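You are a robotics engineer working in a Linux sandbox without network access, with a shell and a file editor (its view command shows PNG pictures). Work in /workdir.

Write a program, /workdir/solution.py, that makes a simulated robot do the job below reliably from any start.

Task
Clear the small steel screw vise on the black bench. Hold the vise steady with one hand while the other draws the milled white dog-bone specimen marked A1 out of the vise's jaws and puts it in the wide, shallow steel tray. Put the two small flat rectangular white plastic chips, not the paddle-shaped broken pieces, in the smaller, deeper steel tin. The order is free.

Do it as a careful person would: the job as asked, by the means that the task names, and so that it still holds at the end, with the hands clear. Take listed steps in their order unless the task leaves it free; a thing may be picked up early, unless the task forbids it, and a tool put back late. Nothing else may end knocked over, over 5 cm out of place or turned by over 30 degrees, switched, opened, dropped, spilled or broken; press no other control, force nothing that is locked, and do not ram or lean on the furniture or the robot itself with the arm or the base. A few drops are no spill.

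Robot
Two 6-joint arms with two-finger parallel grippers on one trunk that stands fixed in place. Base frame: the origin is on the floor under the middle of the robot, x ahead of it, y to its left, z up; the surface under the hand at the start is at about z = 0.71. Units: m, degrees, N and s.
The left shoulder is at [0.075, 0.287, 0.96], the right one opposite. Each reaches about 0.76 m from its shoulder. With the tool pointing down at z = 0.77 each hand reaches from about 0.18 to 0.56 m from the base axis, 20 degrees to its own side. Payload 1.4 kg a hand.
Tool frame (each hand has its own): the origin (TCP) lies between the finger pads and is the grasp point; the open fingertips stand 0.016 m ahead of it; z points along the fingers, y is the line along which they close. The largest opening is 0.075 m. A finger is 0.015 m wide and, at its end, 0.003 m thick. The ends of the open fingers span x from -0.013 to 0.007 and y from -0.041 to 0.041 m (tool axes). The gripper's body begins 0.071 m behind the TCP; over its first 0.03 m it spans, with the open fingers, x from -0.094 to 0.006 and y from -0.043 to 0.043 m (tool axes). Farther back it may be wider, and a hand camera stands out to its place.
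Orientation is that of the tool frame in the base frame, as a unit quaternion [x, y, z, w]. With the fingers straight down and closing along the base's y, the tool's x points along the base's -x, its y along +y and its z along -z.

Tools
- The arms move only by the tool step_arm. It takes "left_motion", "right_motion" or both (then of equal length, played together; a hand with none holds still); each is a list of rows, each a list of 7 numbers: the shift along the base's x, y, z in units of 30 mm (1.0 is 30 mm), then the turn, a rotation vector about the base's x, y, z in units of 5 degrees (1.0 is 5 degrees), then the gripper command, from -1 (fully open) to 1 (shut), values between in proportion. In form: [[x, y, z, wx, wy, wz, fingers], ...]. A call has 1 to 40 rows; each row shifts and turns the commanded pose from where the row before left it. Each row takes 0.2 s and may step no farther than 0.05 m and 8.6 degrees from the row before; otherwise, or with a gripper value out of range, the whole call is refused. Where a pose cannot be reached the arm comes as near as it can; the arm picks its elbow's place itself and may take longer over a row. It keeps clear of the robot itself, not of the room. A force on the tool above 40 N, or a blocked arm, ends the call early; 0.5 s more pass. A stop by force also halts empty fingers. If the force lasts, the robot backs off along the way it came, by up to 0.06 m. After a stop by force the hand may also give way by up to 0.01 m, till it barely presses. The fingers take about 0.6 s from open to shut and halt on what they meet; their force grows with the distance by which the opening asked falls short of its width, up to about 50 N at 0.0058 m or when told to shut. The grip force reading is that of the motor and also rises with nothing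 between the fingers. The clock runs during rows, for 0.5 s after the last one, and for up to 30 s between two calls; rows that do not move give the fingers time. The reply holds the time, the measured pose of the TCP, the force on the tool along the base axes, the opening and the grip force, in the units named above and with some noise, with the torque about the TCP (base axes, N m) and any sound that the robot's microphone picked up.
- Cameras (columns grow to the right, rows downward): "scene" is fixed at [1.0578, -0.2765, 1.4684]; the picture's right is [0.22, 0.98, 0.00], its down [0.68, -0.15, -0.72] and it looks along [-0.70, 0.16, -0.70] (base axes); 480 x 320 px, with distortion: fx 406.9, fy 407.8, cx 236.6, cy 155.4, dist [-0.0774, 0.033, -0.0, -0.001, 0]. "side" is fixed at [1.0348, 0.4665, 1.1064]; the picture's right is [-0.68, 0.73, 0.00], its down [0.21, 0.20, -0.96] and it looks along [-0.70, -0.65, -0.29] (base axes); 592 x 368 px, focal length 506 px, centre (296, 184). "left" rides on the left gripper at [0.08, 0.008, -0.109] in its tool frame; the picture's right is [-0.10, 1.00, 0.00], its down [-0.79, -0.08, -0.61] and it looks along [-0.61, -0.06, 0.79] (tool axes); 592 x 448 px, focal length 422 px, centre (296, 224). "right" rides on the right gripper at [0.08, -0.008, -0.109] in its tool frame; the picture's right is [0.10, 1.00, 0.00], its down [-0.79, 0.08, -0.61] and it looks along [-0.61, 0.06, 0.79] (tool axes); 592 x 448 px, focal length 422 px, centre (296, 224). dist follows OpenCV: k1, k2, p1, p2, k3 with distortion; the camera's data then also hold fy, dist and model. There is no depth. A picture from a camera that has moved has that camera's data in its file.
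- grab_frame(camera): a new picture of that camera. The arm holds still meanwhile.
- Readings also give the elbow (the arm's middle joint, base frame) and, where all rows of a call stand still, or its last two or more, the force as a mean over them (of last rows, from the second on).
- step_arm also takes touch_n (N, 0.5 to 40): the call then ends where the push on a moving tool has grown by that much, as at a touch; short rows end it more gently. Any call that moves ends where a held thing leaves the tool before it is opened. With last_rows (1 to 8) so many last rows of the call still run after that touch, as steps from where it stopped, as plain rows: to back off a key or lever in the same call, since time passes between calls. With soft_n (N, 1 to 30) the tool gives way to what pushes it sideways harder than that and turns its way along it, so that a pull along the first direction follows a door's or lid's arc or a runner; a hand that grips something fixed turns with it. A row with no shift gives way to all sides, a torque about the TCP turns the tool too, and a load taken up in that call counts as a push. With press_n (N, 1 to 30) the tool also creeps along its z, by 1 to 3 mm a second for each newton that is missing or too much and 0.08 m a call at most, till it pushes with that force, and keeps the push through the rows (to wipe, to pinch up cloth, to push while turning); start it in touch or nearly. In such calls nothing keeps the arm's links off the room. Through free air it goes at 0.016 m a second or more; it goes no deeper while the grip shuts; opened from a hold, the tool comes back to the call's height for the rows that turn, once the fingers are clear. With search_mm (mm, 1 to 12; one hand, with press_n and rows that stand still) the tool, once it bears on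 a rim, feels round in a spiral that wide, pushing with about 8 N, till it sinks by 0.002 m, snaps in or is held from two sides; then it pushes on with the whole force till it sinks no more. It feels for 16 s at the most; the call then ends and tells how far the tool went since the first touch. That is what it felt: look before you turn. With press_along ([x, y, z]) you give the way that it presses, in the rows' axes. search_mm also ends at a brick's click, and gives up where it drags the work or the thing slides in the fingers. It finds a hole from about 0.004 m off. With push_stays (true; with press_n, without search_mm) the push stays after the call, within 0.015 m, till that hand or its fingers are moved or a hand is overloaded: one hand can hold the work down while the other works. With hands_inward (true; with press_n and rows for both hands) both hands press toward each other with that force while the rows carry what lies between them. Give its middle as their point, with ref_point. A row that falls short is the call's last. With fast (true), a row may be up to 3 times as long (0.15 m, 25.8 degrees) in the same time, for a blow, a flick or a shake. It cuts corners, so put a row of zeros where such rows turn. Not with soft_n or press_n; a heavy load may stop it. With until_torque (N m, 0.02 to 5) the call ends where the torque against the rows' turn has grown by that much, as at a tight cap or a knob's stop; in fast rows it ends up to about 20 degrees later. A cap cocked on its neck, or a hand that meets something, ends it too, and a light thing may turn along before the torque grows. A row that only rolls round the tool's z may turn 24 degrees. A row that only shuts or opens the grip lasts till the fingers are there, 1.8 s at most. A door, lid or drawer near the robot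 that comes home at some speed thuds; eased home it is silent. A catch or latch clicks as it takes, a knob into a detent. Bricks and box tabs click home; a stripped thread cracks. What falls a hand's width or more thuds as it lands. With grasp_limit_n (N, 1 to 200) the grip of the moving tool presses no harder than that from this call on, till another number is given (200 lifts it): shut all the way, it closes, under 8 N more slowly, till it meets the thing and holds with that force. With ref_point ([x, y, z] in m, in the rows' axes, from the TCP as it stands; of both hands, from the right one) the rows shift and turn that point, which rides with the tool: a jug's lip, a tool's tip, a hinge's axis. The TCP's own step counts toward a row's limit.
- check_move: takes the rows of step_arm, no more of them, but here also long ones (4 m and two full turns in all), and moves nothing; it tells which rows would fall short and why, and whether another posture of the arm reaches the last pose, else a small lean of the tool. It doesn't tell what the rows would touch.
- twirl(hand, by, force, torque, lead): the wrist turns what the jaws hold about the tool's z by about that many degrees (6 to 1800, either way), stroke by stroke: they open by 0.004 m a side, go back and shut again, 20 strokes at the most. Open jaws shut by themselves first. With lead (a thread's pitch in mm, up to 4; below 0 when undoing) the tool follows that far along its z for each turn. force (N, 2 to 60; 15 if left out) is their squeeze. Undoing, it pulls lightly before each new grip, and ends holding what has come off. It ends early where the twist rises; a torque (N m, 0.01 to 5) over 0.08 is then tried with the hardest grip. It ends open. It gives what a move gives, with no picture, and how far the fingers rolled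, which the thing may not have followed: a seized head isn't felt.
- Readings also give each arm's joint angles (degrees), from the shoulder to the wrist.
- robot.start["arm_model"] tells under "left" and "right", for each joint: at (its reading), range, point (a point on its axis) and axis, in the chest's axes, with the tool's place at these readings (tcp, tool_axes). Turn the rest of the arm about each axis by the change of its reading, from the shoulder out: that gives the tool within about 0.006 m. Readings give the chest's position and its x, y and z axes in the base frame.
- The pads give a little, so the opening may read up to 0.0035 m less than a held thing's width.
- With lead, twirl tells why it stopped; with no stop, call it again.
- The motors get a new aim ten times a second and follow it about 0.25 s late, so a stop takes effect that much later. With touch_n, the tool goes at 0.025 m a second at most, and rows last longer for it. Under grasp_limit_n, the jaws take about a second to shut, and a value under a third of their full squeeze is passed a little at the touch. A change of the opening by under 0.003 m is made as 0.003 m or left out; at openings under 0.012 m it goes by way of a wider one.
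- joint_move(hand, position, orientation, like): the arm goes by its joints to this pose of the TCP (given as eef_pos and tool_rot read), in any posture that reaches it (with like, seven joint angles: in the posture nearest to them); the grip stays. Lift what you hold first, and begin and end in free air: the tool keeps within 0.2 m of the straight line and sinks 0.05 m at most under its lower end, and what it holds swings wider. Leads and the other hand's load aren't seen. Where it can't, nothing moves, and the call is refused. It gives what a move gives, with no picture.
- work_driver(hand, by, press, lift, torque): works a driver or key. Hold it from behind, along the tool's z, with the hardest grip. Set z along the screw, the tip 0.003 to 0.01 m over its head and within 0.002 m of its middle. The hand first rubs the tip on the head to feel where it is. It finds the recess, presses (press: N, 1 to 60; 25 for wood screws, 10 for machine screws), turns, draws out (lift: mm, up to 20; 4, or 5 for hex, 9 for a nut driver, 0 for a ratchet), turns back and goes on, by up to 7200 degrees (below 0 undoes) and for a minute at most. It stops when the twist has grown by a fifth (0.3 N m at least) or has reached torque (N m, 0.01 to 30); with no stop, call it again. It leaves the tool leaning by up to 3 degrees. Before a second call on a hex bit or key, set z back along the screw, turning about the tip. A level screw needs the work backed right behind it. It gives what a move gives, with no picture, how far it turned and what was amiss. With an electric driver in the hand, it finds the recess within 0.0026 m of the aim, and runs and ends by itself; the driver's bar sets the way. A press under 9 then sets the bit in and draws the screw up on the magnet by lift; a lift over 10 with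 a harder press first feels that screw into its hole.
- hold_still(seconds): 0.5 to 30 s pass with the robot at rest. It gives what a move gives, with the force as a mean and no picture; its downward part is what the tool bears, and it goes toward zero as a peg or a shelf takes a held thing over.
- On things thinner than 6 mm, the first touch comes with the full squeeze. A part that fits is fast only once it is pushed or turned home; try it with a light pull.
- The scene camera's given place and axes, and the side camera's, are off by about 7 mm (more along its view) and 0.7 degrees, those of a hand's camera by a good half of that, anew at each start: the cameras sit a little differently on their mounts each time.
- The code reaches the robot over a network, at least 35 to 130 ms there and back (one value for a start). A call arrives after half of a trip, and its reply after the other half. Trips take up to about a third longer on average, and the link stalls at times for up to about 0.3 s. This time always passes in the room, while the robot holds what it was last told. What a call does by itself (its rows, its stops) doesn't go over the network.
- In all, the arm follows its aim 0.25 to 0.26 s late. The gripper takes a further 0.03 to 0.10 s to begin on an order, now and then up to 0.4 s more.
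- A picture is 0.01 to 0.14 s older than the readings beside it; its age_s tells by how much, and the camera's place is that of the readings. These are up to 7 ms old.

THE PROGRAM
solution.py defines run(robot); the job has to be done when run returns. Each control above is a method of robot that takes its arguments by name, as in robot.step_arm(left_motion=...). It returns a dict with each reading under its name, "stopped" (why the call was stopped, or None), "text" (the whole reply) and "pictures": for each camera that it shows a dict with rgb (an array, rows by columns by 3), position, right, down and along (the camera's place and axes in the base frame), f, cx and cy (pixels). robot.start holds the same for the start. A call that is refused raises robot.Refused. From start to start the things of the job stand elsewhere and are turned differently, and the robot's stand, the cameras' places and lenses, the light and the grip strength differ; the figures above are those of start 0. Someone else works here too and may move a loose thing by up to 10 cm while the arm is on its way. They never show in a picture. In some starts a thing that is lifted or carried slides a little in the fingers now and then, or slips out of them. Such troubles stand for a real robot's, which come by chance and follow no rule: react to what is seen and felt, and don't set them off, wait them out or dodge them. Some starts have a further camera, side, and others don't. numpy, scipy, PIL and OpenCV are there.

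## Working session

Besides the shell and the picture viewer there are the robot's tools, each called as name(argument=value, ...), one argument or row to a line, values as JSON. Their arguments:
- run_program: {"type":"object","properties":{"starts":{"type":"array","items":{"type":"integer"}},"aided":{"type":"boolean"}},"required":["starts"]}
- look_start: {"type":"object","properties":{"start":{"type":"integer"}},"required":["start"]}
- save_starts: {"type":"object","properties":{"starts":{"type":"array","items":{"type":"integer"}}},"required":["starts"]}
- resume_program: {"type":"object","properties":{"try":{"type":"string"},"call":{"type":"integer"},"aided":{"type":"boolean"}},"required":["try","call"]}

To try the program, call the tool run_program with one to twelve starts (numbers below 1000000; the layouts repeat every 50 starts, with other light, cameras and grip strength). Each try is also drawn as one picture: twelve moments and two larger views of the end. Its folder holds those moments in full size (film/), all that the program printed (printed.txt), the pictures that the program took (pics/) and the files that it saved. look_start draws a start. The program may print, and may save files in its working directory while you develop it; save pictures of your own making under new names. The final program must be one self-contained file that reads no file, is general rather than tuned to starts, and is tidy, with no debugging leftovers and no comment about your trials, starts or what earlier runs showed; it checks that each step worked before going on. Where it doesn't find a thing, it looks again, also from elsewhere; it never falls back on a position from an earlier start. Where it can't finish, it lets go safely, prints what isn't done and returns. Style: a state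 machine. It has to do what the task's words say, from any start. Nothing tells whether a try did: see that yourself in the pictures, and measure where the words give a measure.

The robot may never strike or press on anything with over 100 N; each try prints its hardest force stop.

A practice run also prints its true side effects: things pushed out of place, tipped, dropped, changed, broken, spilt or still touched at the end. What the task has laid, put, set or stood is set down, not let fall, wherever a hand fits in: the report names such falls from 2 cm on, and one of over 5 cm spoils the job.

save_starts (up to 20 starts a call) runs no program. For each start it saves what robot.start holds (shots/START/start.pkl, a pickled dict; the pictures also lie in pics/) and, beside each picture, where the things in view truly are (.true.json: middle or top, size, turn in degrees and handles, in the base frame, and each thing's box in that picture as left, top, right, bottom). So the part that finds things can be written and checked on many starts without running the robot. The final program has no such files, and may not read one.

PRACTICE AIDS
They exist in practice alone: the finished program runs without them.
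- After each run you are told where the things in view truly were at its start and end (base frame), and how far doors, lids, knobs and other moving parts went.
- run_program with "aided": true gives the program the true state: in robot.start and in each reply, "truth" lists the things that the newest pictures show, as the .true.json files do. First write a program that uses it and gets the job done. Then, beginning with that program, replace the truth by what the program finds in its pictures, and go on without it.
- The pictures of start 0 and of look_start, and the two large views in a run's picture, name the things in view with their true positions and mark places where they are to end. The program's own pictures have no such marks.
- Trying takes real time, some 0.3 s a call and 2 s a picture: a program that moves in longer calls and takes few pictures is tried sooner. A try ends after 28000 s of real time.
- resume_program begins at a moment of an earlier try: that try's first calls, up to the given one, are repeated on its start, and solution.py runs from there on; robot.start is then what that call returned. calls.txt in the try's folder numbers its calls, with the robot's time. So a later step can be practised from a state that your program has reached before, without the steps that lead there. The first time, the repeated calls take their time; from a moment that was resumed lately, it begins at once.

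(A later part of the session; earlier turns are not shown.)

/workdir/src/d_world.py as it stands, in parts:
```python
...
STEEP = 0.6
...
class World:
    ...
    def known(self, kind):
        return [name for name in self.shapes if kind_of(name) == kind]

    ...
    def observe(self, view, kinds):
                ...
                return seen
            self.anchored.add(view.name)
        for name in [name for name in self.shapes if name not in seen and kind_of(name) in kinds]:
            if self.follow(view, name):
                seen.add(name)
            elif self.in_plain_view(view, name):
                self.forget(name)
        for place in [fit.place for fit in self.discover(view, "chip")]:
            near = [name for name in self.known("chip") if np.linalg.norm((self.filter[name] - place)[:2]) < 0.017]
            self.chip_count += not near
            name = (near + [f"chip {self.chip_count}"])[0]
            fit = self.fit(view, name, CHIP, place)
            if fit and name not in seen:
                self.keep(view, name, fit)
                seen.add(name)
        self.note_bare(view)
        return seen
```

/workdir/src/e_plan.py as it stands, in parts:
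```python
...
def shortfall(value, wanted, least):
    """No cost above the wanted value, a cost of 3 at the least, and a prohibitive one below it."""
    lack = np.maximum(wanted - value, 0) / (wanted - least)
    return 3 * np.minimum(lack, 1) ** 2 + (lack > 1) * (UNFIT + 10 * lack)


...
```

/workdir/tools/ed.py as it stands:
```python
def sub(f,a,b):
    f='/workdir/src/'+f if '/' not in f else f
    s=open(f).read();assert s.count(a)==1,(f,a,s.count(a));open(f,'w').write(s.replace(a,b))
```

```bash
cd /workdir && cat src/e_plan.py src/f_move.py
```

```text
# ----------------------------------------------------------------------------------- planning

def handle(x, y, z, closing, skew, lean, width, depth, cost):
    """Where the pads may close on a thing: ranges of x, y and z (mm), the direction of closing and
    how far the hand may be skewed and leant against it (degrees), the width there, how far the
    fingertips reach past the point (mm), and a cost that ranks the handles."""
    return [np.array([x, y, z, (-skew, skew), (-62, 62), (-lean, lean), (8, 20)]
                     + [(value, value) for value in (closing + flip, width, depth, cost)], float)
            for flip in (0, 180)]


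HANDLES = {
    VISE: handle((22, 22), (50.5, 50.5), (31, 38), 0, 3, 4, 30, 8, 0.0)         # bracket's sides
    + handle((12, 32), (50.5, 50.5), (37, 40), 90, 5, 12, 8.6, 4, 0.6)          # bracket's faces
    + handle((21, 21), (-30, -30), (33, 37), 0, 90, 4, 24.6, 7, 0.1)            # post
    + handle((-30, -20), (2.5, 2.5), (30, 30), 90, 3, 40, 26, 6, 0.1)           # stem
    + handle((14, 14), (-49, 50), (10, 12), 0, 3, 4, 46, 4, 0.6),               # base plate
    CHIP: handle((-9, 9), (0, 0), (0, 0), 90, 22, 0, 18, 0, 0.0)
    + handle((0, 0), (-2, 2), (0, 0), 0, 14, 0, 30, 0, 0.3),
    LYING: handle((-45, -28), (0, 0), (0, 0), 90, 22, 0, 20, 0, 0.0)
    + handle((28, 45), (0, 0), (0, 0), 90, 22, 0, 20, 0, 0.0),
    **{shape: handle((-47, -27), (0, 0), (z - 1, z + 6), 90, 28, 22, 2, 6, 0.0)
       + handle((27, 47), (0, 0), (z - 1, z + 6), 90, 28, 22, 2, 6, 0.0)
       for shape, z in ((STANDING, 10), (CLAMPED, 30))}}
UNFIT = 30.0
HOVER = 0.05
FLOOR = 0.004
MIDDLE = on_bench(np.array([0.44, 0.0, 0.0]))


class Plan(namedtuple("Plan", "pose opening width cost sample pull", defaults=[None])):
    """A hand pose with the fingers' opening, the width they will meet, the cost, the sample that
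    the search found it by, and for a drag the pull. The fields may hold a whole batch."""

    def first(self):
        return Plan(pick(self.pose, 0), *(field[0] for field in self[1:5]))


def evolve(cost, samples, rng, rounds=10):
    """Random search in the unit cube that narrows down on its best samples; gives them, best first."""
    costs = cost(samples)
    for spread in np.geomspace(0.15, 0.015, rounds):
        best = np.argsort(costs)[:24]
        children = np.repeat(samples[best], 10, 0)
        children += spread * rng.normal(size=children.shape) * (rng.random(children.shape) < 0.6)
        children = np.clip(children, 0, 0.999)
        samples, costs = np.vstack([samples[best], children]), np.r_[costs[best], cost(children)]
    return samples[np.argsort(costs)]


def shortfall(value, wanted, least):
    """No cost above the wanted value, a cost of 3 at the least, and a prohibitive one below it."""
    lack = np.maximum(wanted - value, 0) / (wanted - least)
    return 3 * np.minimum(lack, 1) ** 2 + (lack > 1) * (UNFIT + 10 * lack)


def separation(spheres, others, lift=0.0):
    """How near an arm comes to the other arm, on a way up by lift."""
    a, b = (np.float32(centres - BENCH * UP) for centres, _ in (spheres, others))
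    squares = dot(a, a)[..., None] + dot(b, b)[..., None, :] - 2 * a @ np.swapaxes(b, -1, -2)
    below = b[..., None, :, 2] - a[..., 2:]
    squares += (below - np.clip(below, 0, lift)) ** 2 - below ** 2
    return (np.sqrt(np.maximum(squares, 0)) - np.float32(spheres[1][:, None] + others[1])).min((-1, -2))


def closeness(spheres, others):
    return shortfall(separation(spheres, others, 0.12), 0.045, 0.012)


def from_shoulder(hand, points):
    return np.linalg.norm((points - shoulder(hand))[..., :2], axis=-1)


def unlike(poses, near):
    """The cost of departing from an earlier plan."""
    if near is None:
        return 0
    return (3 * np.minimum(np.linalg.norm(turn_between(near.pose.R, poses.R), axis=-1), 0.4)
            + 20 * np.minimum(np.linalg.norm(poses.p - near.pose.p, axis=-1), 0.03))


def seeded(samples, near):
    return samples if near is None else np.vstack([near.sample, samples])


class Planner:
    """Chooses hand poses that can be reached and that keep clear of everything."""

    def __init__(self, world):
        self.world = world
        self.rng = np.random.default_rng(0)
        self.crowded_from = np.inf

    def gaps(self, centres, radii, but):
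        """How far spheres are from the things."""
        gap = np.full(centres.shape[:-1], 0.05)
        low = centres[..., 2] - radii < BENCH + 0.075
        for thing in self.world.things(but):
            near = low & (np.abs(centres - thing.pose.p).max(-1) < thing.shape.radius + 0.07)
            gap[near] = np.minimum(gap[near], thing.distance(centres[near]) - (radii + 0 * gap)[near])
        return gap

    def pose_cost(self, hand, poses, opening, others=None, but=None):
        """What speaks against poses that the hand comes down to from above."""
        joints, spare = inverse(hand, poses)
        spare = np.minimum(spare, inverse(hand, shifted(poses, HOVER * UP))[1])
        cost = shortfall(spare, 0.025, 0.005) + 0.1 * joints[:, 5] ** 2
        good = np.flatnonzero(cost < UNFIT)
        cost[cost >= UNFIT] += 10 * UNFIT
        centres, radii = arm_spheres(hand, pick(poses, good), (opening + 0 * cost)[good])
        gap = np.min([self.gaps(centres + lift * UP, radii, but) for lift in (0, 0.015, 0.035)], 0)
        height = centres[..., 2] - radii - BENCH
        crowded = np.minimum(centres[..., 0] + radii - self.crowded_from, 0.1 - height)
        cost[good] += (shortfall(gap[:, :FINGER_COUNT].min(1), 0.008, 0.001)
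                       + shortfall(height[:, ABOVE_PADS].min(1), 0.012, 0.004)
                       + shortfall(np.minimum(gap, height)[:, FINGER_COUNT:].min(1), 0.02, 0.003)
                       + 100 * np.maximum(crowded[:, FINGER_COUNT:], 0).max(1))
        if others is not None:
            cost[good] += closeness((centres, radii), others)
        return cost

    def grips(self, hand, name, samples, others=None, near=None):
        """The grips on a thing that samples of the unit cube stand for."""
        thing = self.world.thing(name)
        flat = thing.shape in (CHIP, LYING)
        table = np.array(HANDLES[thing.shape])
        low, high = np.moveaxis(table[(samples[:, 0] * len(table)).astype(int)], -1, 0)
        values = low + (high - low) * np.pad(samples[:, 1:], ((0, 0), (0, 4)))
        x, y, z, skew, tilt, lean, play, closing, width, depth, rank = values.T
        R = thing.pose.R @ tool_turn((closing - 90 + skew) * DEG, tilt * DEG, lean * DEG)
        pad = np.c_[np.clip(tilt / 5, -4, 4) * flat, 0 * depth, 1000 * FINGERTIP - depth] / 1000
        poses = Pose(to_base(thing.pose, values[:, :3] / 1000) - (R @ pad[..., None])[..., 0], R)
        opening = (width + play) / 1000
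        cost = self.pose_cost(hand, poses, opening, others) + rank + unlike(poses, near)
        cost += (tilt / (45 if flat else 70)) ** 2 + ((20 - play) / 8) ** 2
        if thing.shape is not VISE:
            shut = finger_centres(poses, width / 1000)
            cost += shortfall(self.gaps(shut, FINGERS[:, 3], name).min(1), 0.008, 0.002)
            cost += (skew / 16) ** 2 + (lean / 16) ** 2
            cost += ((np.abs(x) - 33 * (thing.shape is not CHIP)) / 10) ** 2
        if thing.shape.upright:
            # The foot of a thing on edge can kick out from under fingers that pinch it high up.
            cost += (1 + (skew / 10) ** 2) * 2 * samples[:, 3] ** 2
        return Plan(poses, opening, width / 1000, cost, samples)

    def grip(self, hand, name, others=None, near=None, to=None):
        """The best grip on a thing. With near, one like that earlier plan is preferred; with to,
        the hand must be able to keep it when the thing is at that place."""
        def grips(samples):
            plan = self.grips(hand, name, samples, others, near)
            if to is None:
                return plan
            there = carried(plan.pose, self.world.thing(name).pose, on_bench(to))
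            return plan._replace(cost=plan.cost + self.pose_cost(hand, there, plan.opening, but=name))

        samples = seeded(self.rng.random((3000, 8)), near)
        return grips(evolve(lambda v: grips(v).cost, samples, self.rng)[:1]).first()

    def hold(self, hand, near=None):
        """A grip on the vise, chosen together with the other hand's grip on the specimen."""
        def holds(v):
            return self.grips(hand, "vise", v, near=near)

        def draws(v):
            return self.grips(OTHER[hand], "specimen", v)

        def cost(v):
            hold, draw = holds(v[:, :8]), draws(v[:, 8:])
            return hold.cost + draw.cost + closeness(arm_spheres(OTHER[hand], draw.pose, draw.opening),
                                                     arm_spheres(hand, hold.pose, hold.opening))

        halves = []
        for grips in (holds, draws):
            samples = self.rng.random((8000, 8))
            costs = grips(samples).cost
            fit = np.argsort(costs)[:max(30, (costs < UNFIT).sum())]
            halves.append(samples[self.rng.choice(fit, 3000)])
        samples = np.hstack(halves)
        kinds = (samples[:, 0] * len(HANDLES[VISE])).astype(int)
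        best = np.vstack([evolve(cost, samples[kinds == kind], self.rng, 3)[:24] for kind in set(kinds)])
        best = evolve(cost, seeded(best, near), self.rng, 14)[:1]
        return holds(best[:, :8])._replace(cost=cost(best), sample=best).first()

    def search(self, poses, cost, low, high, near=None):
        """The best parameters within bounds, and a plan with their pose and cost."""
        def values(samples):
            return low + (high - low) * samples

        samples = seeded(self.rng.random((3000, len(low))), near)
        best = evolve(lambda v: cost(values(v)), samples, self.rng)[:1]
        return values(best)[0], Plan(pick(poses(values(best)), 0), 0.0, 0.0, cost(values(best))[0], best[0])

    def setdown(self, hand, name, load, others, spared, near=None):
        """A hand pose that sets the load down inside a container, away from the spared points;
        with no container named, on bare bench where the other hand can take it over."""
        opening, level = load.width + 0.012, BENCH + FLOOR * bool(name) + 0.004
        tips = np.array([(x, y * opening / 2, FINGERTIP) for x in (-0.006, 0.006) for y in (-1, 1)])
        if name:
            box = self.world.thing(name)
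            frame, inner = box.pose, (box.shape.box_middle + box.shape.box_half).max(0)[:2] - 0.007
        else:
            frame, inner = MIDDLE, np.array([0.12, 0.12])

        def poses(v):
            R = tool_turn(v[:, 2], v[:, 3], v[:, 4])
            p = to_base(frame, v[:, :3] * [1, 1, 0]) - R @ load.points.mean(0)
            p[:, 2] = level - (np.vstack([load.points, tips]) @ R[:, 2].T).min(0)
            return Pose(p, R)

        def cost(v):
            candidates = poses(v)
            placed = to_base(candidates, load.points)
            total = self.pose_cost(hand, candidates, opening, others) + unlike(candidates, near)
            if name:
                total += shortfall((inner - np.abs(box.local(placed)[..., :2])).min((1, 2)), 0.02, 0.004)
            else:
                total += shortfall(self.world.room(placed).min(1), 0.045, 0.015)
                total += 30 * np.maximum(from_shoulder(OTHER[hand], placed.mean(1)) - 0.45, 0)
            total += shortfall(level - placed[..., 2].mean(1), -0.011, -0.018)
            total += 6 * (1 - candidates.R[:, 2] @ load.up) + 0.3 * dot(v[:, :2], v[:, :2] / inner ** 2)
            for point in spared:
                total += 30 * np.maximum(0.035 - np.linalg.norm((placed.mean(1) - point)[:, :2], axis=1), 0)
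            return total

        limits = np.r_[inner, np.pi, 62 * DEG, 30 * DEG]
        return self.search(poses, cost, -limits, limits, near)[1]

    def drag(self, hand, name, near=None):
        """Where shut fingertips can press on a thing to pull it into the open, and the pull."""
        thing = self.world.thing(name)
        top = thing.shape.box_middle[0] + thing.shape.box_half[0]
        outline = to_base(thing.pose, thing.shape.points[::3])
        spots = np.maximum(top[:2] - 0.005, 0)

        def poses(v):
            R = tool_turn(v[:, 2], v[:, 3], v[:, 4])
            spot = to_base(thing.pose, np.c_[v[:, :2], top[2] + 0.003 + 0 * v[:, 0]])
            tip = np.outer(np.clip(0.02 * v[:, 3], -0.006, 0.006), [1, 0, 0]) + FINGERTIP * UP
            return Pose(spot - (R @ tip[..., None])[..., 0], R)

        def cost(v):
            start, pull = poses(v), heading(v[:, 5]) * v[:, 6:]
            total = unlike(start, near) + dot(v[:, 3:5], v[:, 3:5]) + dot(v[:, :2], v[:, :2] / top[:2] ** 2)
            total += np.max([self.pose_cost(hand, shifted(start, share * pull), 0.0)
                             for share in (0, 0.25, 0.6, 1)], 0)
            for other in self.world.things(name):
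                least = min(other.distance(outline).min(), 0.003)
                gap = [other.distance(outline + share * pull[:, None]).min(1) for share in (0.25, 0.6, 1)]
                total += shortfall(np.min(gap, 0), least + 0.006, least - 0.001)
            end = thing.pose.p + pull
            total += 100 * np.maximum(0.035 - self.world.room(end), 0) + 10 * v[:, 6]
            return total + 40 * np.maximum(from_shoulder(hand, end) - 0.54, 0)

        limits = np.r_[spots, np.pi, 62 * DEG, 50 * DEG, np.pi]
        best, plan = self.search(poses, cost, np.r_[-limits, 0.03], np.r_[limits, 0.08], near)
        return plan._replace(pull=heading(best[5]) * best[6])

    def room_for(self, name):
        """A place for the vise, a short way off, that leaves more room round a thing."""
        def merit(place):
            gaps = {other: self.world.gap(Thing(VISE, on_bench(place)), other)
                    for other in self.world.shapes if other != "vise"}
            return gaps[name] + 5 * min(*gaps.values(), 0.015)

        return max(self.world.filter["vise"] + 0.06 * heading(np.linspace(90, 270, 19) * DEG), key=merit)

    def viewpoint(self, hand, thing, name, stance, others, load):
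        """A hand pose, turned much like a stance, from which its camera has a clear view of a thing."""
        target, nearest = thing.pose.p, 0.245 + 1.2 * thing.shape.radius
        own = np.arctan2(*(target - shoulder(hand))[1::-1])
        points = to_base(thing.pose, thing.shape.points[::len(thing.shape.points) // 7])

        def poses(v):
            R = tool_turn(own + v[:, 0], v[:, 1], v[:, 2])
            return Pose(target - v[:, 3:] * (R @ CAMERA_AIM) - R @ CAMERA_PLACE[hand], R)

        def cost(v):
            candidates = poses(v)
            sight = -candidates.R @ CAMERA_AIM
            total = self.pose_cost(hand, candidates, WIDEST, others) + 10 * (v[:, 3] - nearest)
            total += np.square(v[:, :3] - stance) @ [1.5, 4, 4] + shortfall(sight[:, 2], STEEP + 0.15, STEEP + 0.02)
            if thing.shape.upright:
                total += 15 * np.maximum(0.5 - np.abs(sight @ thing.pose.R[:, 1]), 0)
            for other in self.world.fixtures(name):
                total += 8 * other.hides(points, target + v[:, 3:] * sight).mean(1)
            along = np.clip(sight @ (others[0] - target).T, 0, v[:, 3:])
            aside = np.linalg.norm(others[0] - target - along[..., None] * sight[:, None], axis=-1) - others[1]
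            total += 5 * np.clip(1 - aside.min(1) / thing.shape.radius, 0, 1)
            if load:
                total += 20 * (1 - candidates.R[:, 2] @ load.up)
                total += shortfall(to_base(candidates, load.points)[..., 2].min(1) - BENCH, 0.12, 0.1)
            return total + shortfall(candidates.p[:, 2] - BENCH, 0.14, 0.125)

        return self.search(poses, cost, np.r_[np.array([-100, -25, -30]) * DEG, nearest],
                           np.r_[np.array([100, 35, 30]) * DEG, nearest + 0.15])[1]


# ------------------------------------------------------------------------------------- moving

CRUISE = BENCH + 0.135
PARKED = {hand: Pose(np.array([0.17, 0.52 * side, 0.93]), tool_turn(np.pi / 2 * side, 0.0, 0.0))
          for hand, side in SIDE.items()}
STILL = [0.0] * 6


def alike(a, b, within):
    return (np.linalg.norm((a.p - b.p)[:2]) < within
            and np.linalg.norm(turn_between(a.R, b.R)) < 10 * DEG)


class Arms:
    """Moves the hands to true poses, allowing for the joints' errors and friction."""

    def __init__(self, robot, world):
        self.robot, self.world, self.reading = robot, world, robot.start
        self.asked = dict.fromkeys(HANDS, WIDEST)

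    def joints(self, hand):
        R = Rotation.from_quat(self.reading[hand + "_tool_rot"]).as_matrix()
        return inverse(hand, Pose(np.array(self.reading[hand + "_eef_pos"], float), R))[0]

    def pose(self, hand):
        return forward(hand, self.joints(hand) + self.world.joint_error(hand))[0]

    def opening(self, hand):
        return self.reading[hand + "_grip_width"]

    def grips_something(self, hand):
        return self.asked[hand] == 0 and self.opening(hand) > 0.0006

    def spheres(self, hand):
        return arm_spheres(hand, self.pose(hand), self.opening(hand))

    def view(self, camera):
        picture = self.robot.grab_frame(camera=camera)["pictures"][camera]
        return View(camera, picture, {hand: self.joints(hand) for hand in HANDS},
                    {hand: self.opening(hand) for hand in HANDS})

    def path(self, hand, start, end, pace):
        """Poses to command between two true poses: even in the joints, and never sagging."""
        first, last = (inverse(hand, pose)[0] - self.world.joint_error(hand) for pose in (start, end))
        last = np.clip(last, JOINT_LOW, JOINT_HIGH)
        for count in range(1, 200):
            path = forward(hand, np.linspace(first, last, count + 1))[0]
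            line = np.linspace(path.p[0], path.p[-1], count + 1)
            path.p[:, 2] = np.maximum(path.p[:, 2], line[:, 2])
            if alike(start, end, 0.09):
                path = Pose(line, path.R)
            if np.linalg.norm(rows_of(path).reshape(-1, 3), axis=1).max() <= pace:
                break
        return path

    def play(self, rows, rest=1, **options):
        """Plays rows for one or both hands, with the fingers as they were last asked."""
        length = max(map(len, rows.values())) + rest
        padded = {hand: [[*map(float, row), 1 - 2 * self.asked[hand] / WIDEST]
                         for row in [*own, *[STILL] * (length - len(own))]] for hand, own in rows.items()}
        for begin in range(0, length, 40):
            motions = {hand + "_motion": own[begin:begin + 40] for hand, own in padded.items()}
            try:
                self.reading = self.robot.step_arm(**motions, **options)
            except self.robot.Refused as refusal:
                raise Setback(f"a move was refused: {refusal}") from refusal
            if self.reading["stopped"]:
                raise Setback(f"a move was {self.reading['stopped']}")

    def fingers(self, hand, opening, **options):
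        self.asked[hand] = float(opening)
        self.play({hand: []}, rest=3, **options)

    def slide(self, hand, goal, pace=0.65, **options):
        self.play({hand: rows_of(self.path(hand, self.pose(hand), goal, pace))}, **options)

    def rise(self, hand):
        """Lifts the hand straight up to cruising height, the first part with care."""
        start = self.pose(hand)
        for step in (0.02, 0.04, 1, 1):
            height = self.pose(hand).p[2]
            if height > CRUISE - 0.012:
                return
            self.slide(hand, shifted(start, (min(height + step, CRUISE) - start.p[2]) * UP))

    def passes_clear(self, hand, start, end):
        """Whether the way between two poses keeps clear of the other arm."""
        joints = np.linspace(inverse(hand, start)[0], inverse(hand, end)[0], 25)
        spheres = arm_spheres(hand, forward(hand, joints)[0], max(self.opening(hand), self.asked[hand]))
        apart = separation(spheres, self.spheres(OTHER[hand]))
        return apart.min() > min(0.025, apart[0] - 0.003, apart[-1] - 0.003)

    def travel(self, hand, goal):
        """Takes a hand up, across above everything on the bench, and down to its goal."""
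        self.rise(hand)
        start, above = self.pose(hand), shifted(goal, max(CRUISE - goal.p[2], 0) * UP)
        aside = [-0.04, 0.13 * SIDE[hand], 0.02]
        for stops in ([above], [shifted(start, aside), shifted(above, aside), above]):
            if all(self.passes_clear(hand, *leg) for leg in zip([start] + stops, stops)):
                break
        else:
            raise Setback(f"the other arm is in the {hand} hand's way")
        for stop in stops:
            self.slide(hand, stop, 0.8 if self.grips_something(hand) else 1.4, rest=2)
        if goal.p[2] < CRUISE:
            self.slide(hand, goal, rest=2)

    def park(self, hand):
        if np.linalg.norm(self.pose(hand).p - PARKED[hand].p) > 0.08:
            self.travel(hand, PARKED[hand])

    def haul(self, hand, goal):
        """Moves a hand to a pose against friction, then takes the strain off the soft joints."""
        lag = np.zeros(3)
        for _ in range(3):
            if not alike(self.pose(hand), goal, 0.01):
                self.slide(hand, goal, 0.15, rest=2)
                lag += goal.p - self.pose(hand).p
        self.slide(hand, shifted(self.pose(hand), -0.7 * lag), 0.3)

    def descend(self, hand, goal, touch=False):
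        """Lowers the hand to a pose in shrinking steps; with touch, on until it rests on something.
        The joints are soft, so steps that the hand does not follow only build up a light push.
        Tells whether it got there."""
        bottom = goal.p[2] - 0.012 * touch
        mark, push, lag = np.inf, 0.0, 0.0
        for _ in range(30):
            now = self.pose(hand).p
            height, aside = now[2] - goal.p[2], np.linalg.norm((now - goal.p)[:2])
            if now[2] < mark - 0.002:
                mark, push = now[2], 0.0
            step = np.clip(0.4 * height, 0.004, 0.015)
            blocked = push > (0.011 if height < 0.008 else 0.018 + step) or lag > 0.038
            if blocked or now[2] < bottom + 0.0015 and aside < 0.003:
                break
            aim = max(now[2] - step * (aside < 0.0025 + 0.15 * abs(height)), bottom)
            self.slide(hand, shifted(goal, (aim - goal.p[2]) * UP))
            push += now[2] - aim
            lag = max(lag + self.pose(hand).p[2] - aim, 0)
        error = self.pose(hand).p - goal.p
        return error[2] < 0.011 and np.linalg.norm(error[:2]) < 0.006


def rows_of(path):
    """The steps along a path in step_arm's units."""
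    return np.c_[np.diff(path.p, axis=0) / 0.03, turn_between(path.R[:-1], path.R[1:]) / (5 * DEG)]
```

```bash
cd /workdir && cat src/g_job.py; cat tools/build.sh
```

```text
# ------------------------------------------------------------------------------------ the job

CONTAINER = {"specimen": "tray", "chip": "tin"}
USUAL_HAND = {"specimen": "right", "tray": "right", "chip": "left", "tin": "left", "vise": "left"}
GENTLE_GRIP, FIRM_GRIP = 20, 200
MOST_TRIES, MOST_SETBACKS = 8, 24
AWKWARD = 7.0
STANCES = np.array([(0, -5, 0), (60, 20, 15), (-60, 20, -15)]) * DEG      # yaw, tilt, lean
SEARCH_PLACES = np.array([(x, y, 0) for x in (0.4, 0.52, 0.64) for y in np.linspace(-0.36, 0.36, 7)])

# A thing in the fingers: its corners and which way is up in the tool's frame, its width between
# the pads, and the hand's pose when it was gripped.
Load = namedtuple("Load", "points up width origin")


def as_load(thing, pose, width):
    """A thing as it sits in the hand once the fingers have squared and centred it."""
    signs = np.array(list(np.ndindex(2, 2, 2))) * 2 - 1
    corners = to_base(thing.pose, thing.shape.box_middle + thing.shape.box_half * signs)
    axes = np.vstack([thing.pose.R.T, -thing.pose.R.T]) @ pose.R
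    square = turn(np.cross(axes[axes[:, 1].argmax()], [0, 1, 0]))
    points = ((corners - pose.p) @ pose.R - [0, 0, 0.01]) @ square.T + [0, 0, 0.01]
    return Load(points - points.mean(0) * [0, 1, 0], square @ pose.R[2], width, pose)


def place_of(load, pose):
    """The place (x, y, yaw) on the bench under a load."""
    corners = to_base(pose, load.points)
    length = corners[4] - corners[0]
    return np.r_[corners.mean(0)[:2], np.arctan2(length[1], length[0])]


class Job:
    """The state machine. Each state is a method that returns the next one."""

    def __init__(self, robot):
        cameras = list(robot.start["pictures"])
        self.fixed_cameras = sorted(camera for camera in cameras if camera not in HANDS)
        self.world = World(cameras)
        self.arms = Arms(robot, self.world)
        self.planner = Planner(self.world)
        self.left_to_do = Counter(specimen=1, chip=2)
        self.tries = Counter()
        self.kind = self.name = self.hand = self.plan = self.holder = self.load = self.view = None
        self.surveyed = set()
        self.vise_home = self.vise_goal = None
        self.drawn = False
        self.put_at = []

    def run(self):
        state, setbacks = self.calibrate, 0
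        while state and setbacks < MOST_SETBACKS + 4:
            try:
                state = state()
            except (Setback, np.linalg.LinAlgError) as trouble:
                print(f"Setback: {trouble}.")
                setbacks += 1
                if setbacks >= MOST_SETBACKS:
                    self.tries.update(dict.fromkeys(USUAL_HAND, MOST_TRIES))
                state = self.recover
        for kind, count in self.left_to_do.items():
            if count:
                print(f"Not done: {count} {kind} still to be put in the {CONTAINER[kind]}.")
        if not self.vise_at_home():
            print("Not done: the vise was not seen in its place at the end.")

    # Looking

    def picture(self, hand):
        """Takes a picture with a hand's camera; gives the names of the things that it shows."""
        kinds = {"tray", "tin", "vise", "chip"}
        if self.left_to_do["specimen"] and not (self.load and self.kind == "specimen"):
            kinds.add("specimen")
        self.view = self.arms.view(hand)
        seen = self.world.observe(self.view, kinds)
        if "vise" in seen and (self.vise_home is None or not self.hand and self.vise_at_home()):
            self.vise_home = self.world.filter["vise"]
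        return seen

    def vise_at_home(self):
        if "vise" not in self.world.shapes:
            return False
        error = self.world.filter["vise"] - self.vise_home
        return np.linalg.norm(error[:2]) < 0.036 and abs(wrap(error[2])) < 24 * DEG

    def look(self, hand, name, stance, place=None):
        """Takes a picture of a known thing, or of a place where one of that kind may be."""
        if OTHER[hand] != self.holder:
            self.arms.park(OTHER[hand])
        thing = self.world.thing(name) if place is None else Thing(SHAPES[name][0], on_bench(place))
        view = self.planner.viewpoint(hand, thing, name, stance, self.arms.spheres(OTHER[hand]), self.load)
        if view.cost >= UNFIT:
            return set()
        if not self.load:
            self.arms.rise(hand)
            self.arms.asked[hand] = WIDEST
        self.arms.travel(hand, view.pose)
        return self.picture(hand)

    def places_to_look(self, kind):
        """Where a thing was last seen and what the fixed cameras suggest, from every stance; then
        the rest of the bench, ever farther from there."""
        last = self.world.last_seen.get(kind)
        if last is not None:
            yield from ((last, stance) for stance in STANCES)
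        for camera in self.fixed_cameras if kind not in CONTAINER else []:
            for place in self.world.leads(self.arms.view(camera), kind):
                yield from ((place, stance) for stance in STANCES[:2])
        if last is None:
            last = np.array([0.5, 0.15 * SIDE[USUAL_HAND[kind]], 0])
        order = np.argsort(np.linalg.norm((SEARCH_PLACES - last)[:, :2], axis=1))
        for places in np.split(SEARCH_PLACES[order], [9]):
            yield from ((place, stance) for stance in STANCES for place in places)

    def find(self, kind, hand):
        """Searches until a hand's camera has seen a thing of that kind."""
        if self.world.known(kind):
            return
        for place, stance in self.places_to_look(kind):
            alone = self.holder or self.load
            self.look(hand if alone or place[1] * SIDE[hand] > -0.12 else OTHER[hand], kind, stance, place)
            if self.world.known(kind):
                return
        self.tries[self.kind] += MOST_TRIES // 2
        self.surveyed.discard(hand)
        raise Setback(f"no {kind} was found")

    def stances(self, hand):
        """The stances, the one nearest to the hand's first."""
        roll = self.arms.joints(hand)[5] * SIDE[hand]
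        return sorted(STANCES, key=lambda stance: abs(stance[0] - roll))

    def confirm(self, hand, name):
        """Whether a hand's camera sees a thing from one of the stances."""
        return any(name in self.world.shapes and name in self.look(hand, name, stance)
                   for stance in self.stances(hand))

    def survey(self, hand):
        """Looks at the same things from all stances, which tells the errors of the arm's joints."""
        self.world.filter.loosen(hand + " joints", 0.3 * JOINT_SIGMA)
        for attempt in range(3):
            if attempt:
                self.world.doubt(hand)
            misses = 0
            for name in ["vise"] + [box for box in CONTAINER.values() if USUAL_HAND[box] == hand]:
                for stance in np.roll(STANCES, attempt, 0):
                    self.find(name, hand)
                    if name not in self.look(hand, name, stance):
                        self.world.forget(name)
                        misses += 1
            if misses < 3:
                break
        self.surveyed.add(hand)

    def approach(self, hand, name, plan, goal):
        """Hovers over a goal, looks, and plans again with plan(goal) till the goal stays put."""
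        confirmed = False
        for _ in range(5):
            last, goal = goal, plan(goal)
            if goal.cost >= UNFIT:
                raise Setback(f"the {hand} hand has no way to the {kind_of(name)}")
            hover = shifted(goal.pose, (HOVER + 0.03 * bool(self.load)) * UP)
            if not self.load:
                self.arms.asked[hand] = goal.opening
            if not alike(self.arms.pose(hand), hover, 0.025):
                self.arms.travel(hand, hover)
            self.arms.slide(hand, hover, rest=2)
            if confirmed and alike(last.pose, goal.pose, 0.02):
                return goal
            confirmed = name in self.picture(hand) or self.confirm(hand, name)
            if not confirmed:
                self.world.forget(name)
            if not self.load and not self.holder:
                self.find("vise", hand)
        raise Setback(f"the {kind_of(name)} does not stay put")

    # Gripping

    def lower(self, hand, pose, touch=False):
        if not self.arms.descend(hand, pose, touch):
            self.surveyed.discard(hand)
            raise Setback(f"the {hand} hand did not get down to its place")

    def close_on(self, hand, name, width, tolerance):
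        self.arms.fingers(hand, 0.0, grasp_limit_n=GENTLE_GRIP)
        if not self.arms.grips_something(hand) or abs(self.arms.opening(hand) - width + 0.0007) > tolerance:
            self.surveyed.discard(hand)
            raise Setback(f"the {hand} hand's fingers did not close on the {kind_of(name)}")

    def release(self, hand):
        """Opens a hand just enough to let go, and lifts it."""
        if self.arms.grips_something(hand):
            self.arms.fingers(hand, min(self.arms.opening(hand) + 0.013, WIDEST))
        if hand == self.hand:
            self.load = None
        self.arms.rise(hand)
        if hand == self.holder:
            self.holder = None

    def check_load(self):
        if not self.arms.grips_something(self.hand):
            raise Setback(f"the {self.kind} is no longer in the fingers")

    def set_down(self, pose):
        """Lowers the load to a pose; gives its place."""
        self.check_load()
        self.lower(self.hand, pose)
        self.check_load()
        return place_of(self.load, self.arms.pose(self.hand))

    def free_the_holder(self):
        """Takes the hand on the vise away, with the working hand out of its way."""
        if self.holder:
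            holder = self.holder
            self.arms.rise(self.hand)
            pose = self.arms.pose(self.hand)
            if separation(self.arms.spheres(holder), self.arms.spheres(self.hand), 0.15) < 0.05:
                self.arms.slide(self.hand, shifted(pose, [-0.03, 0.15 * SIDE[self.hand], 0]))
            self.release(holder)
            self.arms.park(holder)

    def pick_slider(self, place):
        """Picks the hand that can best slide the vise to a place; gives the state that does it."""
        plans = {hand: self.planner.grip(hand, "vise", to=place) for hand in HANDS}
        self.hand = min(HANDS, key=lambda hand: plans[hand].cost)
        self.plan, self.vise_goal = plans[self.hand], place
        return self.slide_vise

    # States

    def calibrate(self):
        """Checks the hands' cameras against the fingers."""
        for hand in HANDS:
            for yaw in (0, 25, 50):
                swing = turn(yaw * DEG * SIDE[hand] * UP)
                self.arms.travel(hand, Pose(PARKED[hand].p - [yaw / 1000, 0, 0], swing @ PARKED[hand].R))
                if self.world.calibrate(self.arms.view(hand)):
                    break
        return self.choose

    def choose(self):
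        """Picks what to do next; what has given trouble waits for the rest."""
        kinds = [kind for kind in CONTAINER if self.left_to_do[kind] and self.tries[kind] < MOST_TRIES]
        if not kinds:
            return self.check_vise if self.hand and self.tries["vise"] < 4 else self.finish
        self.kind = min(kinds, key=lambda kind: self.tries[kind] // 3)
        self.tries[self.kind] += 1
        return self.locate

    def locate(self):
        """Finds the thing, its container and the vise."""
        for hand in HANDS:
            if hand not in self.surveyed:
                self.survey(hand)
        hand = USUAL_HAND[self.kind]
        self.find(CONTAINER[self.kind], hand)
        self.find("vise", hand)
        self.planner.crowded_from = self.vise_home[0] + 0.1
        self.world.last_seen.setdefault("specimen", self.vise_home + 0.08 * heading(self.vise_home[2]))
        self.find(self.kind, hand)
        return self.assign

    def assign(self):
        """Picks the hand and the means: a grip if possible; else a chip is first dragged into the
        open, or the vise is slid out of the way."""
        usual, names = USUAL_HAND[self.kind], self.world.known(self.kind)
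        means = {self.take: 0, self.drag: 4} if self.kind == "chip" else {
            self.take if self.drawn else self.hold_vise: 0}
        least, choice = np.inf, None
        for hand, (state, extra), name in product((usual, OTHER[usual]), means.items(), names):
            extra += 10 * (hand != usual) + 2 * self.tries[state, hand]
            if extra >= least:
                continue
            if state == self.hold_vise:
                plan = self.planner.hold(OTHER[hand])
            else:
                plan = (self.planner.drag if state == self.drag else self.planner.grip)(hand, name)
            if plan.cost < UNFIT and plan.cost + extra < least:
                least, choice = plan.cost + extra, (state, hand, name, plan)
        if not choice or choice[0] == self.drag and choice[3].cost > AWKWARD:
            for name in names:
                if self.world.gap(self.world.thing("vise"), name) < 0.09:
                    return self.pick_slider(self.planner.room_for(name))
        if not choice:
            for name in names:
                self.world.forget(name)
            raise Setback(f"neither hand can get at the {self.kind}")
        state, self.hand, self.name, self.plan = choice
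        self.tries[state, self.hand] += 1
        return state

    def drag(self):
        """Presses a fingertip on a chip that cannot be gripped and pulls it into the open."""
        hand, name = self.hand, self.name
        self.arms.park(OTHER[hand])
        drag = self.approach(hand, name, lambda near: self.planner.drag(hand, name, near), self.plan)
        self.lower(hand, drag.pose, touch=True)
        self.world.last_seen[self.kind] = self.world.filter[name] + drag.pull
        self.world.forget(name)
        self.arms.slide(hand, shifted(self.arms.pose(hand), drag.pull), 0.15)
        return self.let_go

    def hold_vise(self):
        """The other hand takes hold of the vise's body, leaving room for the one that draws."""
        holder = OTHER[self.hand]
        self.arms.park(self.hand)
        hold = self.approach(holder, "vise", lambda near: self.planner.hold(holder, near), self.plan)
        self.lower(holder, hold.pose)
        self.close_on(holder, "vise", hold.width, 0.005)
        self.holder = holder
        self.plan = self.planner.grips(self.hand, "specimen", hold.sample[None, 8:]).first()
        return self.take

    def take(self):
        """Grips the chosen thing and draws it up and clear."""
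        hand, name = self.hand, self.name
        if not self.holder:
            self.arms.park(OTHER[hand])
        others = self.arms.spheres(OTHER[hand])
        grip = self.approach(hand, name, lambda near: self.planner.grip(hand, name, others, near), self.plan)
        thing = self.world.thing(name)
        self.world.last_seen[self.kind] = self.world.filter[name]
        self.world.forget(name)
        self.lower(hand, grip.pose, touch=not thing.shape.upright)
        self.close_on(hand, name, grip.width, 0.0015)
        if thing.shape is CHIP:
            self.arms.fingers(hand, 0.0, grasp_limit_n=FIRM_GRIP)
        self.load = as_load(thing, self.arms.pose(hand), grip.width)
        self.tries["put"] = 0
        self.arms.rise(hand)
        self.check_load()
        self.drawn |= self.kind == "specimen"
        return self.put

    def put(self):
        """Sets the held thing down inside its container."""
        hand, box = self.hand, CONTAINER[self.kind]

        def plan(near):
            return self.planner.setdown(hand, box, self.load, self.arms.spheres(OTHER[hand]), self.put_at, near)

        self.find(box, hand)
        goal = plan(None)
        if hand != USUAL_HAND[self.kind] or goal.cost > 5:
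            self.free_the_holder()
            goal = plan(None)
            if goal.cost >= UNFIT:
                return self.hand_over
        self.put_at.append(self.set_down(self.approach(hand, box, plan, goal).pose))
        self.left_to_do[self.kind] -= 1
        self.tries = Counter({kind: self.tries[kind] for kind in CONTAINER if kind != self.kind})
        self.world.last_seen.pop(self.kind)
        self.release(hand)
        return self.inspect

    def inspect(self):
        """Looks for the thing in its container. Where it does not show against the bright steel,
        it counts as put there unless it has turned up on the bench."""
        kind, place = self.kind, self.put_at[-1]
        for stance in self.stances(self.hand):
            if self.look(self.hand, kind, stance, place) and self.world.shows(self.view, kind, place):
                return self.let_go
        for fit in self.world.discover(self.view, kind)[self.left_to_do[kind]:]:
            if 0.05 < np.linalg.norm((fit.place - place)[:2]) < 0.2:
                self.left_to_do[kind] += 1
                raise Setback(f"the {kind} lies beside the {CONTAINER[kind]}")
        print(f"The {kind} was set down in the {CONTAINER[kind]}, but no picture shows it there.")
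        return self.let_go

    def hand_over(self):
        """Sets the held thing down on bare bench, for the hand that can reach its container."""
        hand = self.hand
        self.look(hand, "tin", STANCES[0], np.r_[MIDDLE.p[:2], 0])
        goal = self.planner.setdown(hand, None, self.load, self.arms.spheres(OTHER[hand]), [])
        if goal.cost >= UNFIT:
            raise Setback(f"there is no room to hand the {self.kind} over")
        self.arms.travel(hand, shifted(goal.pose, HOVER * UP))
        self.world.last_seen[self.kind] = self.set_down(goal.pose)
        return self.let_go

    def put_back(self):
        """Returns the held thing to where it was taken from."""
        self.arms.travel(self.hand, shifted(self.load.origin, HOVER * UP))
        self.arms.descend(self.hand, self.load.origin)
        return self.let_go

    def check_vise(self):
        """Looks whether the vise is in its place; if not, it is slid back."""
        hand = USUAL_HAND["vise"]
        self.tries["vise"] += 1
        if not self.confirm(hand, "vise"):
            self.world.forget("vise")
            self.find("vise", hand)
        return self.finish if self.vise_at_home() else self.pick_slider(self.vise_home)

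    def slide_vise(self):
        """Grips the vise and slides it over the bench to the place chosen for it."""
        hand, place = self.hand, self.vise_goal
        self.arms.park(OTHER[hand])
        grip = self.approach(hand, "vise", lambda near: self.planner.grip(hand, "vise", near=near, to=place),
                             self.plan)
        self.lower(hand, grip.pose)
        self.close_on(hand, "vise", grip.width, 0.005)
        self.arms.fingers(hand, 0.0, grasp_limit_n=FIRM_GRIP)
        goal = carried(self.arms.pose(hand), self.world.thing("vise").pose, on_bench(place))
        self.world.forget("vise")
        self.world.last_seen["vise"] = place
        self.arms.haul(hand, goal)
        return self.let_go

    def let_go(self):
        """Frees both hands and lifts them, the working hand first."""
        if self.hand:
            self.release(self.hand)
        self.free_the_holder()
        for hand in HANDS:
            self.release(hand)
        return self.choose

    def recover(self):
        """After a setback, what is still held is set down; anything else begins anew."""
        if self.load and self.arms.grips_something(self.hand):
            self.tries["put"] += 1
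            if self.tries["put"] < 6:
                return self.put if self.tries["put"] < 3 else self.put_back
        elif self.load:
            way = (self.load.origin, self.arms.pose(self.hand))
            self.world.last_seen[self.kind] = np.mean([place_of(self.load, pose) for pose in way], 0)
        return self.let_go

    def finish(self):
        for hand in HANDS:
            self.arms.park(hand)


def run(robot):
    Job(robot).run()
#!/bin/bash
cd /workdir; cat src/[a-g]_*.py > solution.py; if [ "$1" = dev ]; then cat tools/rec.py >> solution.py; fi; python3 -m py_compile solution.py && rm -rf __pycache__
```

```bash
cd /workdir; ls shots | head -60; ls runs
```

```text
0
1
10
11
12
13
14
15
16
17
18
19
2
20
21
22
23
24
25
26
27
28
29
3
4
5
6
7
8
9
003_start5
004_start0
005_start23
006_start27
006_start9
007_start1
007_start11
007_start15
007_start2
007_start20
007_start24
007_start25
007_start3
007_start5
007_start8
008_start1
009_start2
010_start0
010_start1
010_start3
010_start4
011_start4
012_start4
013_start4
014_start4
015_start21
015_start23
015_start25
015_start3
016_start21
016_start23
016_start25
016_start3
017_start1
018_start3
019_start1
020_start0
020_start1
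020_start2
020_start3
020_start4
020_start6
021_start10
021_start11
021_start12
021_start13
021_start14
021_start7
021_start8
021_start9
022_start10
022_start9
023_start10
023_start15
023_start16
023_start17
023_start18
023_start19
023_start20
023_start22
024_start24
024_start26
024_start27
024_start28
024_start29
024_start5
025_start24
026_start24
027_start24
028_start24
029_start24
030_start23
030_start24
030_start5
031_start5
031_start55
032_start51
032_start52
032_start63
032_start69
```

View /workdir/start0/pics/000_side.png

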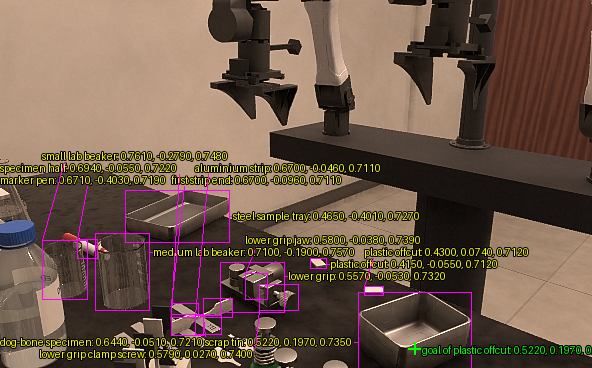

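```bash
cd /workdir && cp -r src /tmp/src_032 && python3 - <<'E'
exec(open('/workdir/tools/ed.py').read())
sub('d_world.py','''            near = [name for name in self.known("chip") if np.linalg.norm((self.filter[name] - place)[:2]) < 0.017]
''','''            near = [name for name in self.known("chip")
                    if np.linalg.norm((self.filter[name] - place)[:2]) < 0.017]
''')
sub('e_plan.py','''            total += np.square(v[:, :3] - stance) @ [1.5, 4, 4] + shortfall(sight[:, 2], STEEP + 0.15, STEEP + 0.02)
''','''            total += np.square(v[:, :3] - stance) @ [1.5, 4, 4]
            total += shortfall(sight[:, 2], STEEP + 0.15, STEEP + 0.02)
''')
E
tools/build.sh; python3 - <<'E'
import ast,collections,re
s=open('/workdir/solution.py').read()
t=ast.parse(s)
defs=set()
for n in ast.walk(t):
    if isinstance(n,(ast.FunctionDef,ast.ClassDef)): defs.add(n.name)
for n in t.body:
    if isinstance(n,ast.Assign):
        for x in ast.walk(n):
            if isinstance(x,ast.Name) and isinstance(x.ctx,ast.Store): defs.add(x.id)
for d in sorted(defs):
    if len(re.findall(r'\b'+d+r'\b',s))<2: print('unused',d)
# unused locals/args
for f in ast.walk(t):
    if isinstance(f,ast.FunctionDef):
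        st={x.id for x in ast.walk(f) if isinstance(x,ast.Name) and isinstance(x.ctx,ast.Store)}|{a.arg for a in f.args.args}
        ld={x.id for x in ast.walk(f) if isinstance(x,ast.Name) and isinstance(x.ctx,ast.Load)}
        u=st-ld-{'_','self'}
        if u: print(f.name,u)
at={x.attr for x in ast.walk(t) if isinstance(x,ast.Attribute) and isinstance(x.ctx,ast.Store)}
al={x.attr for x in ast.walk(t) if isinstance(x,ast.Attribute) and isinstance(x.ctx,ast.Load)}
print(at-al)
E
tools/build.sh dev; cat tools/rec.py
```

```text
unused __getitem__
grips {'z', 'y'}
set()


# ---- dev recorder
import pickle,time,traceback,functools
np.set_printoptions(precision=3,suppress=True,linewidth=220)
_F=open('dev.txt','w');_LOG=[];_IM=[];_S={'clock':0,'n':0}
def _p(*a):print(*a,file=_F,flush=True)
_KIND={'lower grip':'vise','steel sample tray':'tray','scrap tin':'tin','plastic offcut':'chip','dog-bone specimen':'specimen'}
def _tp(T):
    out=[]
    for t in T or []:
        k=_KIND.get(t['name'])
        if not k:continue
        c=np.array(t['centre'][:2]);y=t['yaw']*DEG
        if k=='vise':y+=np.pi/2
        if k=='specimen':
            o=[u for u in T if u['name']=='specimen half']
            if o:d=np.array(o[0]['centre'][:2])-c;y=np.arctan2(d[1],d[0]);c=c+d/2
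            else:y=y+np.pi/2 if t['tilt']>45 else y+np.pi;c=c+.025*heading(np.array(y))[:2]
        out.append((k,np.r_[c,y]))
    return out
def _d(P):
    a=Rotation.from_matrix(P.R@np.diag([-1.,1,-1])).as_euler('ZXY')/DEG
    return '(%.0f %.0f %.1f y%.0f l%.0f t%.0f)'%(P.p[0]*1e3,P.p[1]*1e3,(P.p[2]-BENCH)*1e3,a[0],a[1],-a[2])
class _Rec:
    def __init__(s,robot):s.robot=robot;s.start=robot.start;s.Refused=robot.Refused;s.r=robot.start
    def step_arm(s,**k):
        r=s.r=s.robot.step_arm(**k);_S['n']+=1;_S['clock']=r['clock'];A=_S['job'].arms;old=A.reading;A.reading=r
        for h in HANDS:
            if h+'_motion' in k:
                m=np.array(k[h+'_motion']);_p('      #%d %.0fs %s n%d d%s -> %s w%.1f g%.0f F%s'%(_S['n'],r['clock'],h[0],len(m),np.round(m[:,:3].sum(0)*30,1),_d(A.pose(h)),r[h+'_grip_width']*1e3,r[h+'_gripper_force'],np.round(r[h+'_contact_force'])),r['stopped'] or '',r.get('sound') or '')
        A.reading=old
        return r
    def grab_frame(s,camera):
        r=s.robot.grab_frame(camera=camera);_S['n']+=1;_S['pic']=r['pictures'][camera];_S['truth']=r.get('truth')
        _LOG.append(({k:v for k,v in s.r.items() if k not in('pictures','truth','arm_model')},camera,r['pictures'][camera],r.get('truth'),_S['n']));return r
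    def __getattr__(s,n):return getattr(s.robot,n)
def _wrap(cls,name,after):
    f=getattr(cls,name)
    @functools.wraps(f)
    def g(self,*a,**k):
        t=time.time();r=f(self,*a,**k);after(self,r,a,time.time()-t);return r
    setattr(cls,name,g)
def _obs(w,seen,a,t):
    v=a[0];TP=_tp(_S['truth']);out=''
    for n in w.shapes:
        e=[(w.filter[n]-p) for k,p in TP if k==kind_of(n)];tag=n+{LYING:'L',CLAMPED:'C'}.get(w.shapes[n],'')
        if n in seen:
            out+=' '+tag+'[%.0f %.0f %.0f]'%(*w.filter[n][:2]*1e3,w.filter[n][2]/DEG)
            if n in _S['pred']:out+='i%.0f'%(1e3*np.linalg.norm((seen_from(w.camera(v),w.thing(n).pose).p-_S['pred'][n])[:2]))
            if e:e=min(e,key=lambda e:np.hypot(*e[:2]));out+='e(%.0f %.0f %.0f)'%(e[0]*1e3,e[1]*1e3,wrap(e[2],w.shapes[n].period)/DEG)
        else:out+=' -'+tag
    _p('   PIC %d #%d %s%s  %.1fs'%(len(_LOG)-1,_S['n'],v.name,out,t))
    im=np.ascontiguousarray(_S['pic']['rgb'][...,::-1]).copy();cam=w.camera(v)
    for n in w.shapes:
        th=w.thing(n);o,sh=w.visible(v,th,n)
        for u in v.project(cam,to_base(th.pose,o[0]))[sh]:cv2.circle(im,(int(u[0]*8),int(u[1]*8)),7,(0,220,0) if n in seen else (0,0,255),-1,cv2.LINE_AA,3)
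    cv2.putText(im,'%d %s #%d'%(len(_LOG)-1,v.name,_S['n']),(4,22),0,.8,(0,255,255),2);cv2.imwrite('o%02d.jpg'%(len(_LOG)-1),im)
_o=World.observe
def _observe(w,v,wanted):
    _LOG[-1]+=((w.filter.names.copy(),w.filter.mean.copy(),w.filter.cov.copy(),{n:[k for k in'VISE TRAY TIN CHIP STANDING LYING CLAMPED'.split() if globals()[k] is s][0] for n,s in w.shapes.items()},set(wanted)),)
    w.filter.reset('wobble',WOBBLE_SIGMA);_S['pred']={n:seen_from(w.camera(v),w.thing(n).pose).p for n in w.shapes};return _o(w,v,wanted)
World.observe=_observe
_wrap(World,'observe',_obs)
_wrap(World,'shows',lambda w,r,a,t:_p('   SHOWS',a[1],r,np.round(a[2],3)))
_wrap(World,'leads',lambda w,r,a,t:_p('   LEADS',a[0].name,a[1],np.round(r,3).tolist()))
def _sig(P,hand,name,pose):
    w=P.world;name=name if name in w.shapes else 'vise';i=w.filter.index(hand+' joints',name);q=inverse(hand,pose)[0]
    def f(x):return seen_from(on_bench(w.filter[name]+x[6:]),forward(hand,q+x[:6])[0]).p
    J=np.array([(f(1e-5*e)-f(0*e))/1e-5 for e in np.eye(9)]).T
    return 's%.1f/%.1f/%.1f'%tuple(1e3*np.sqrt(np.diag(J@w.filter.cov[np.ix_(i,i)]@J.T)))
_wrap(World,'calibrate',lambda w,r,a,t:_p('   CAL',a[0].name,r,w.filter[a[0].name][:3]*1e3))
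for _n in('grip','hold','setdown','drag'):
    _wrap(Planner,_n,lambda P,g,a,t,n=_n:_p('   PLAN',n,a[0],a[1] if n!='hold' else '',_d(g.pose),_sig(P,a[0],a[1] if n!='hold' else 'vise',g.pose),'w%s o%.0f c%.1f sp%.0f %.1fs'%(round(g.width*1e3) if n!='drag' else np.round(g.pull[:2]*1e3),g.opening*1e3,g.cost,inverse(a[0],g.pose)[1]*1e3,t)))
def _state(n):
    f=getattr(Job,n)
    @functools.wraps(f)
    def g(self):
        _p('STATE',n,self.name,self.hand,'#%d'%_S['n'])
        try:return f(self)
        except Setback as e:_p('SETBACK',e);raise
    setattr(Job,n,g)
for _n in 'calibrate choose locate assign hold_vise take put put_back hand_over let_go recover finish drag inspect check_vise slide_vise'.split():
    if hasattr(Job,_n):_state(_n)
def run(robot):
    job=_S['job']=Job(_Rec(robot))
    try:job.run()
    except Exception:_p(traceback.format_exc());print('CRASH',traceback.format_exc()[-300:])
    finally:pickle.dump(_LOG,open('log.pkl','wb'))
```

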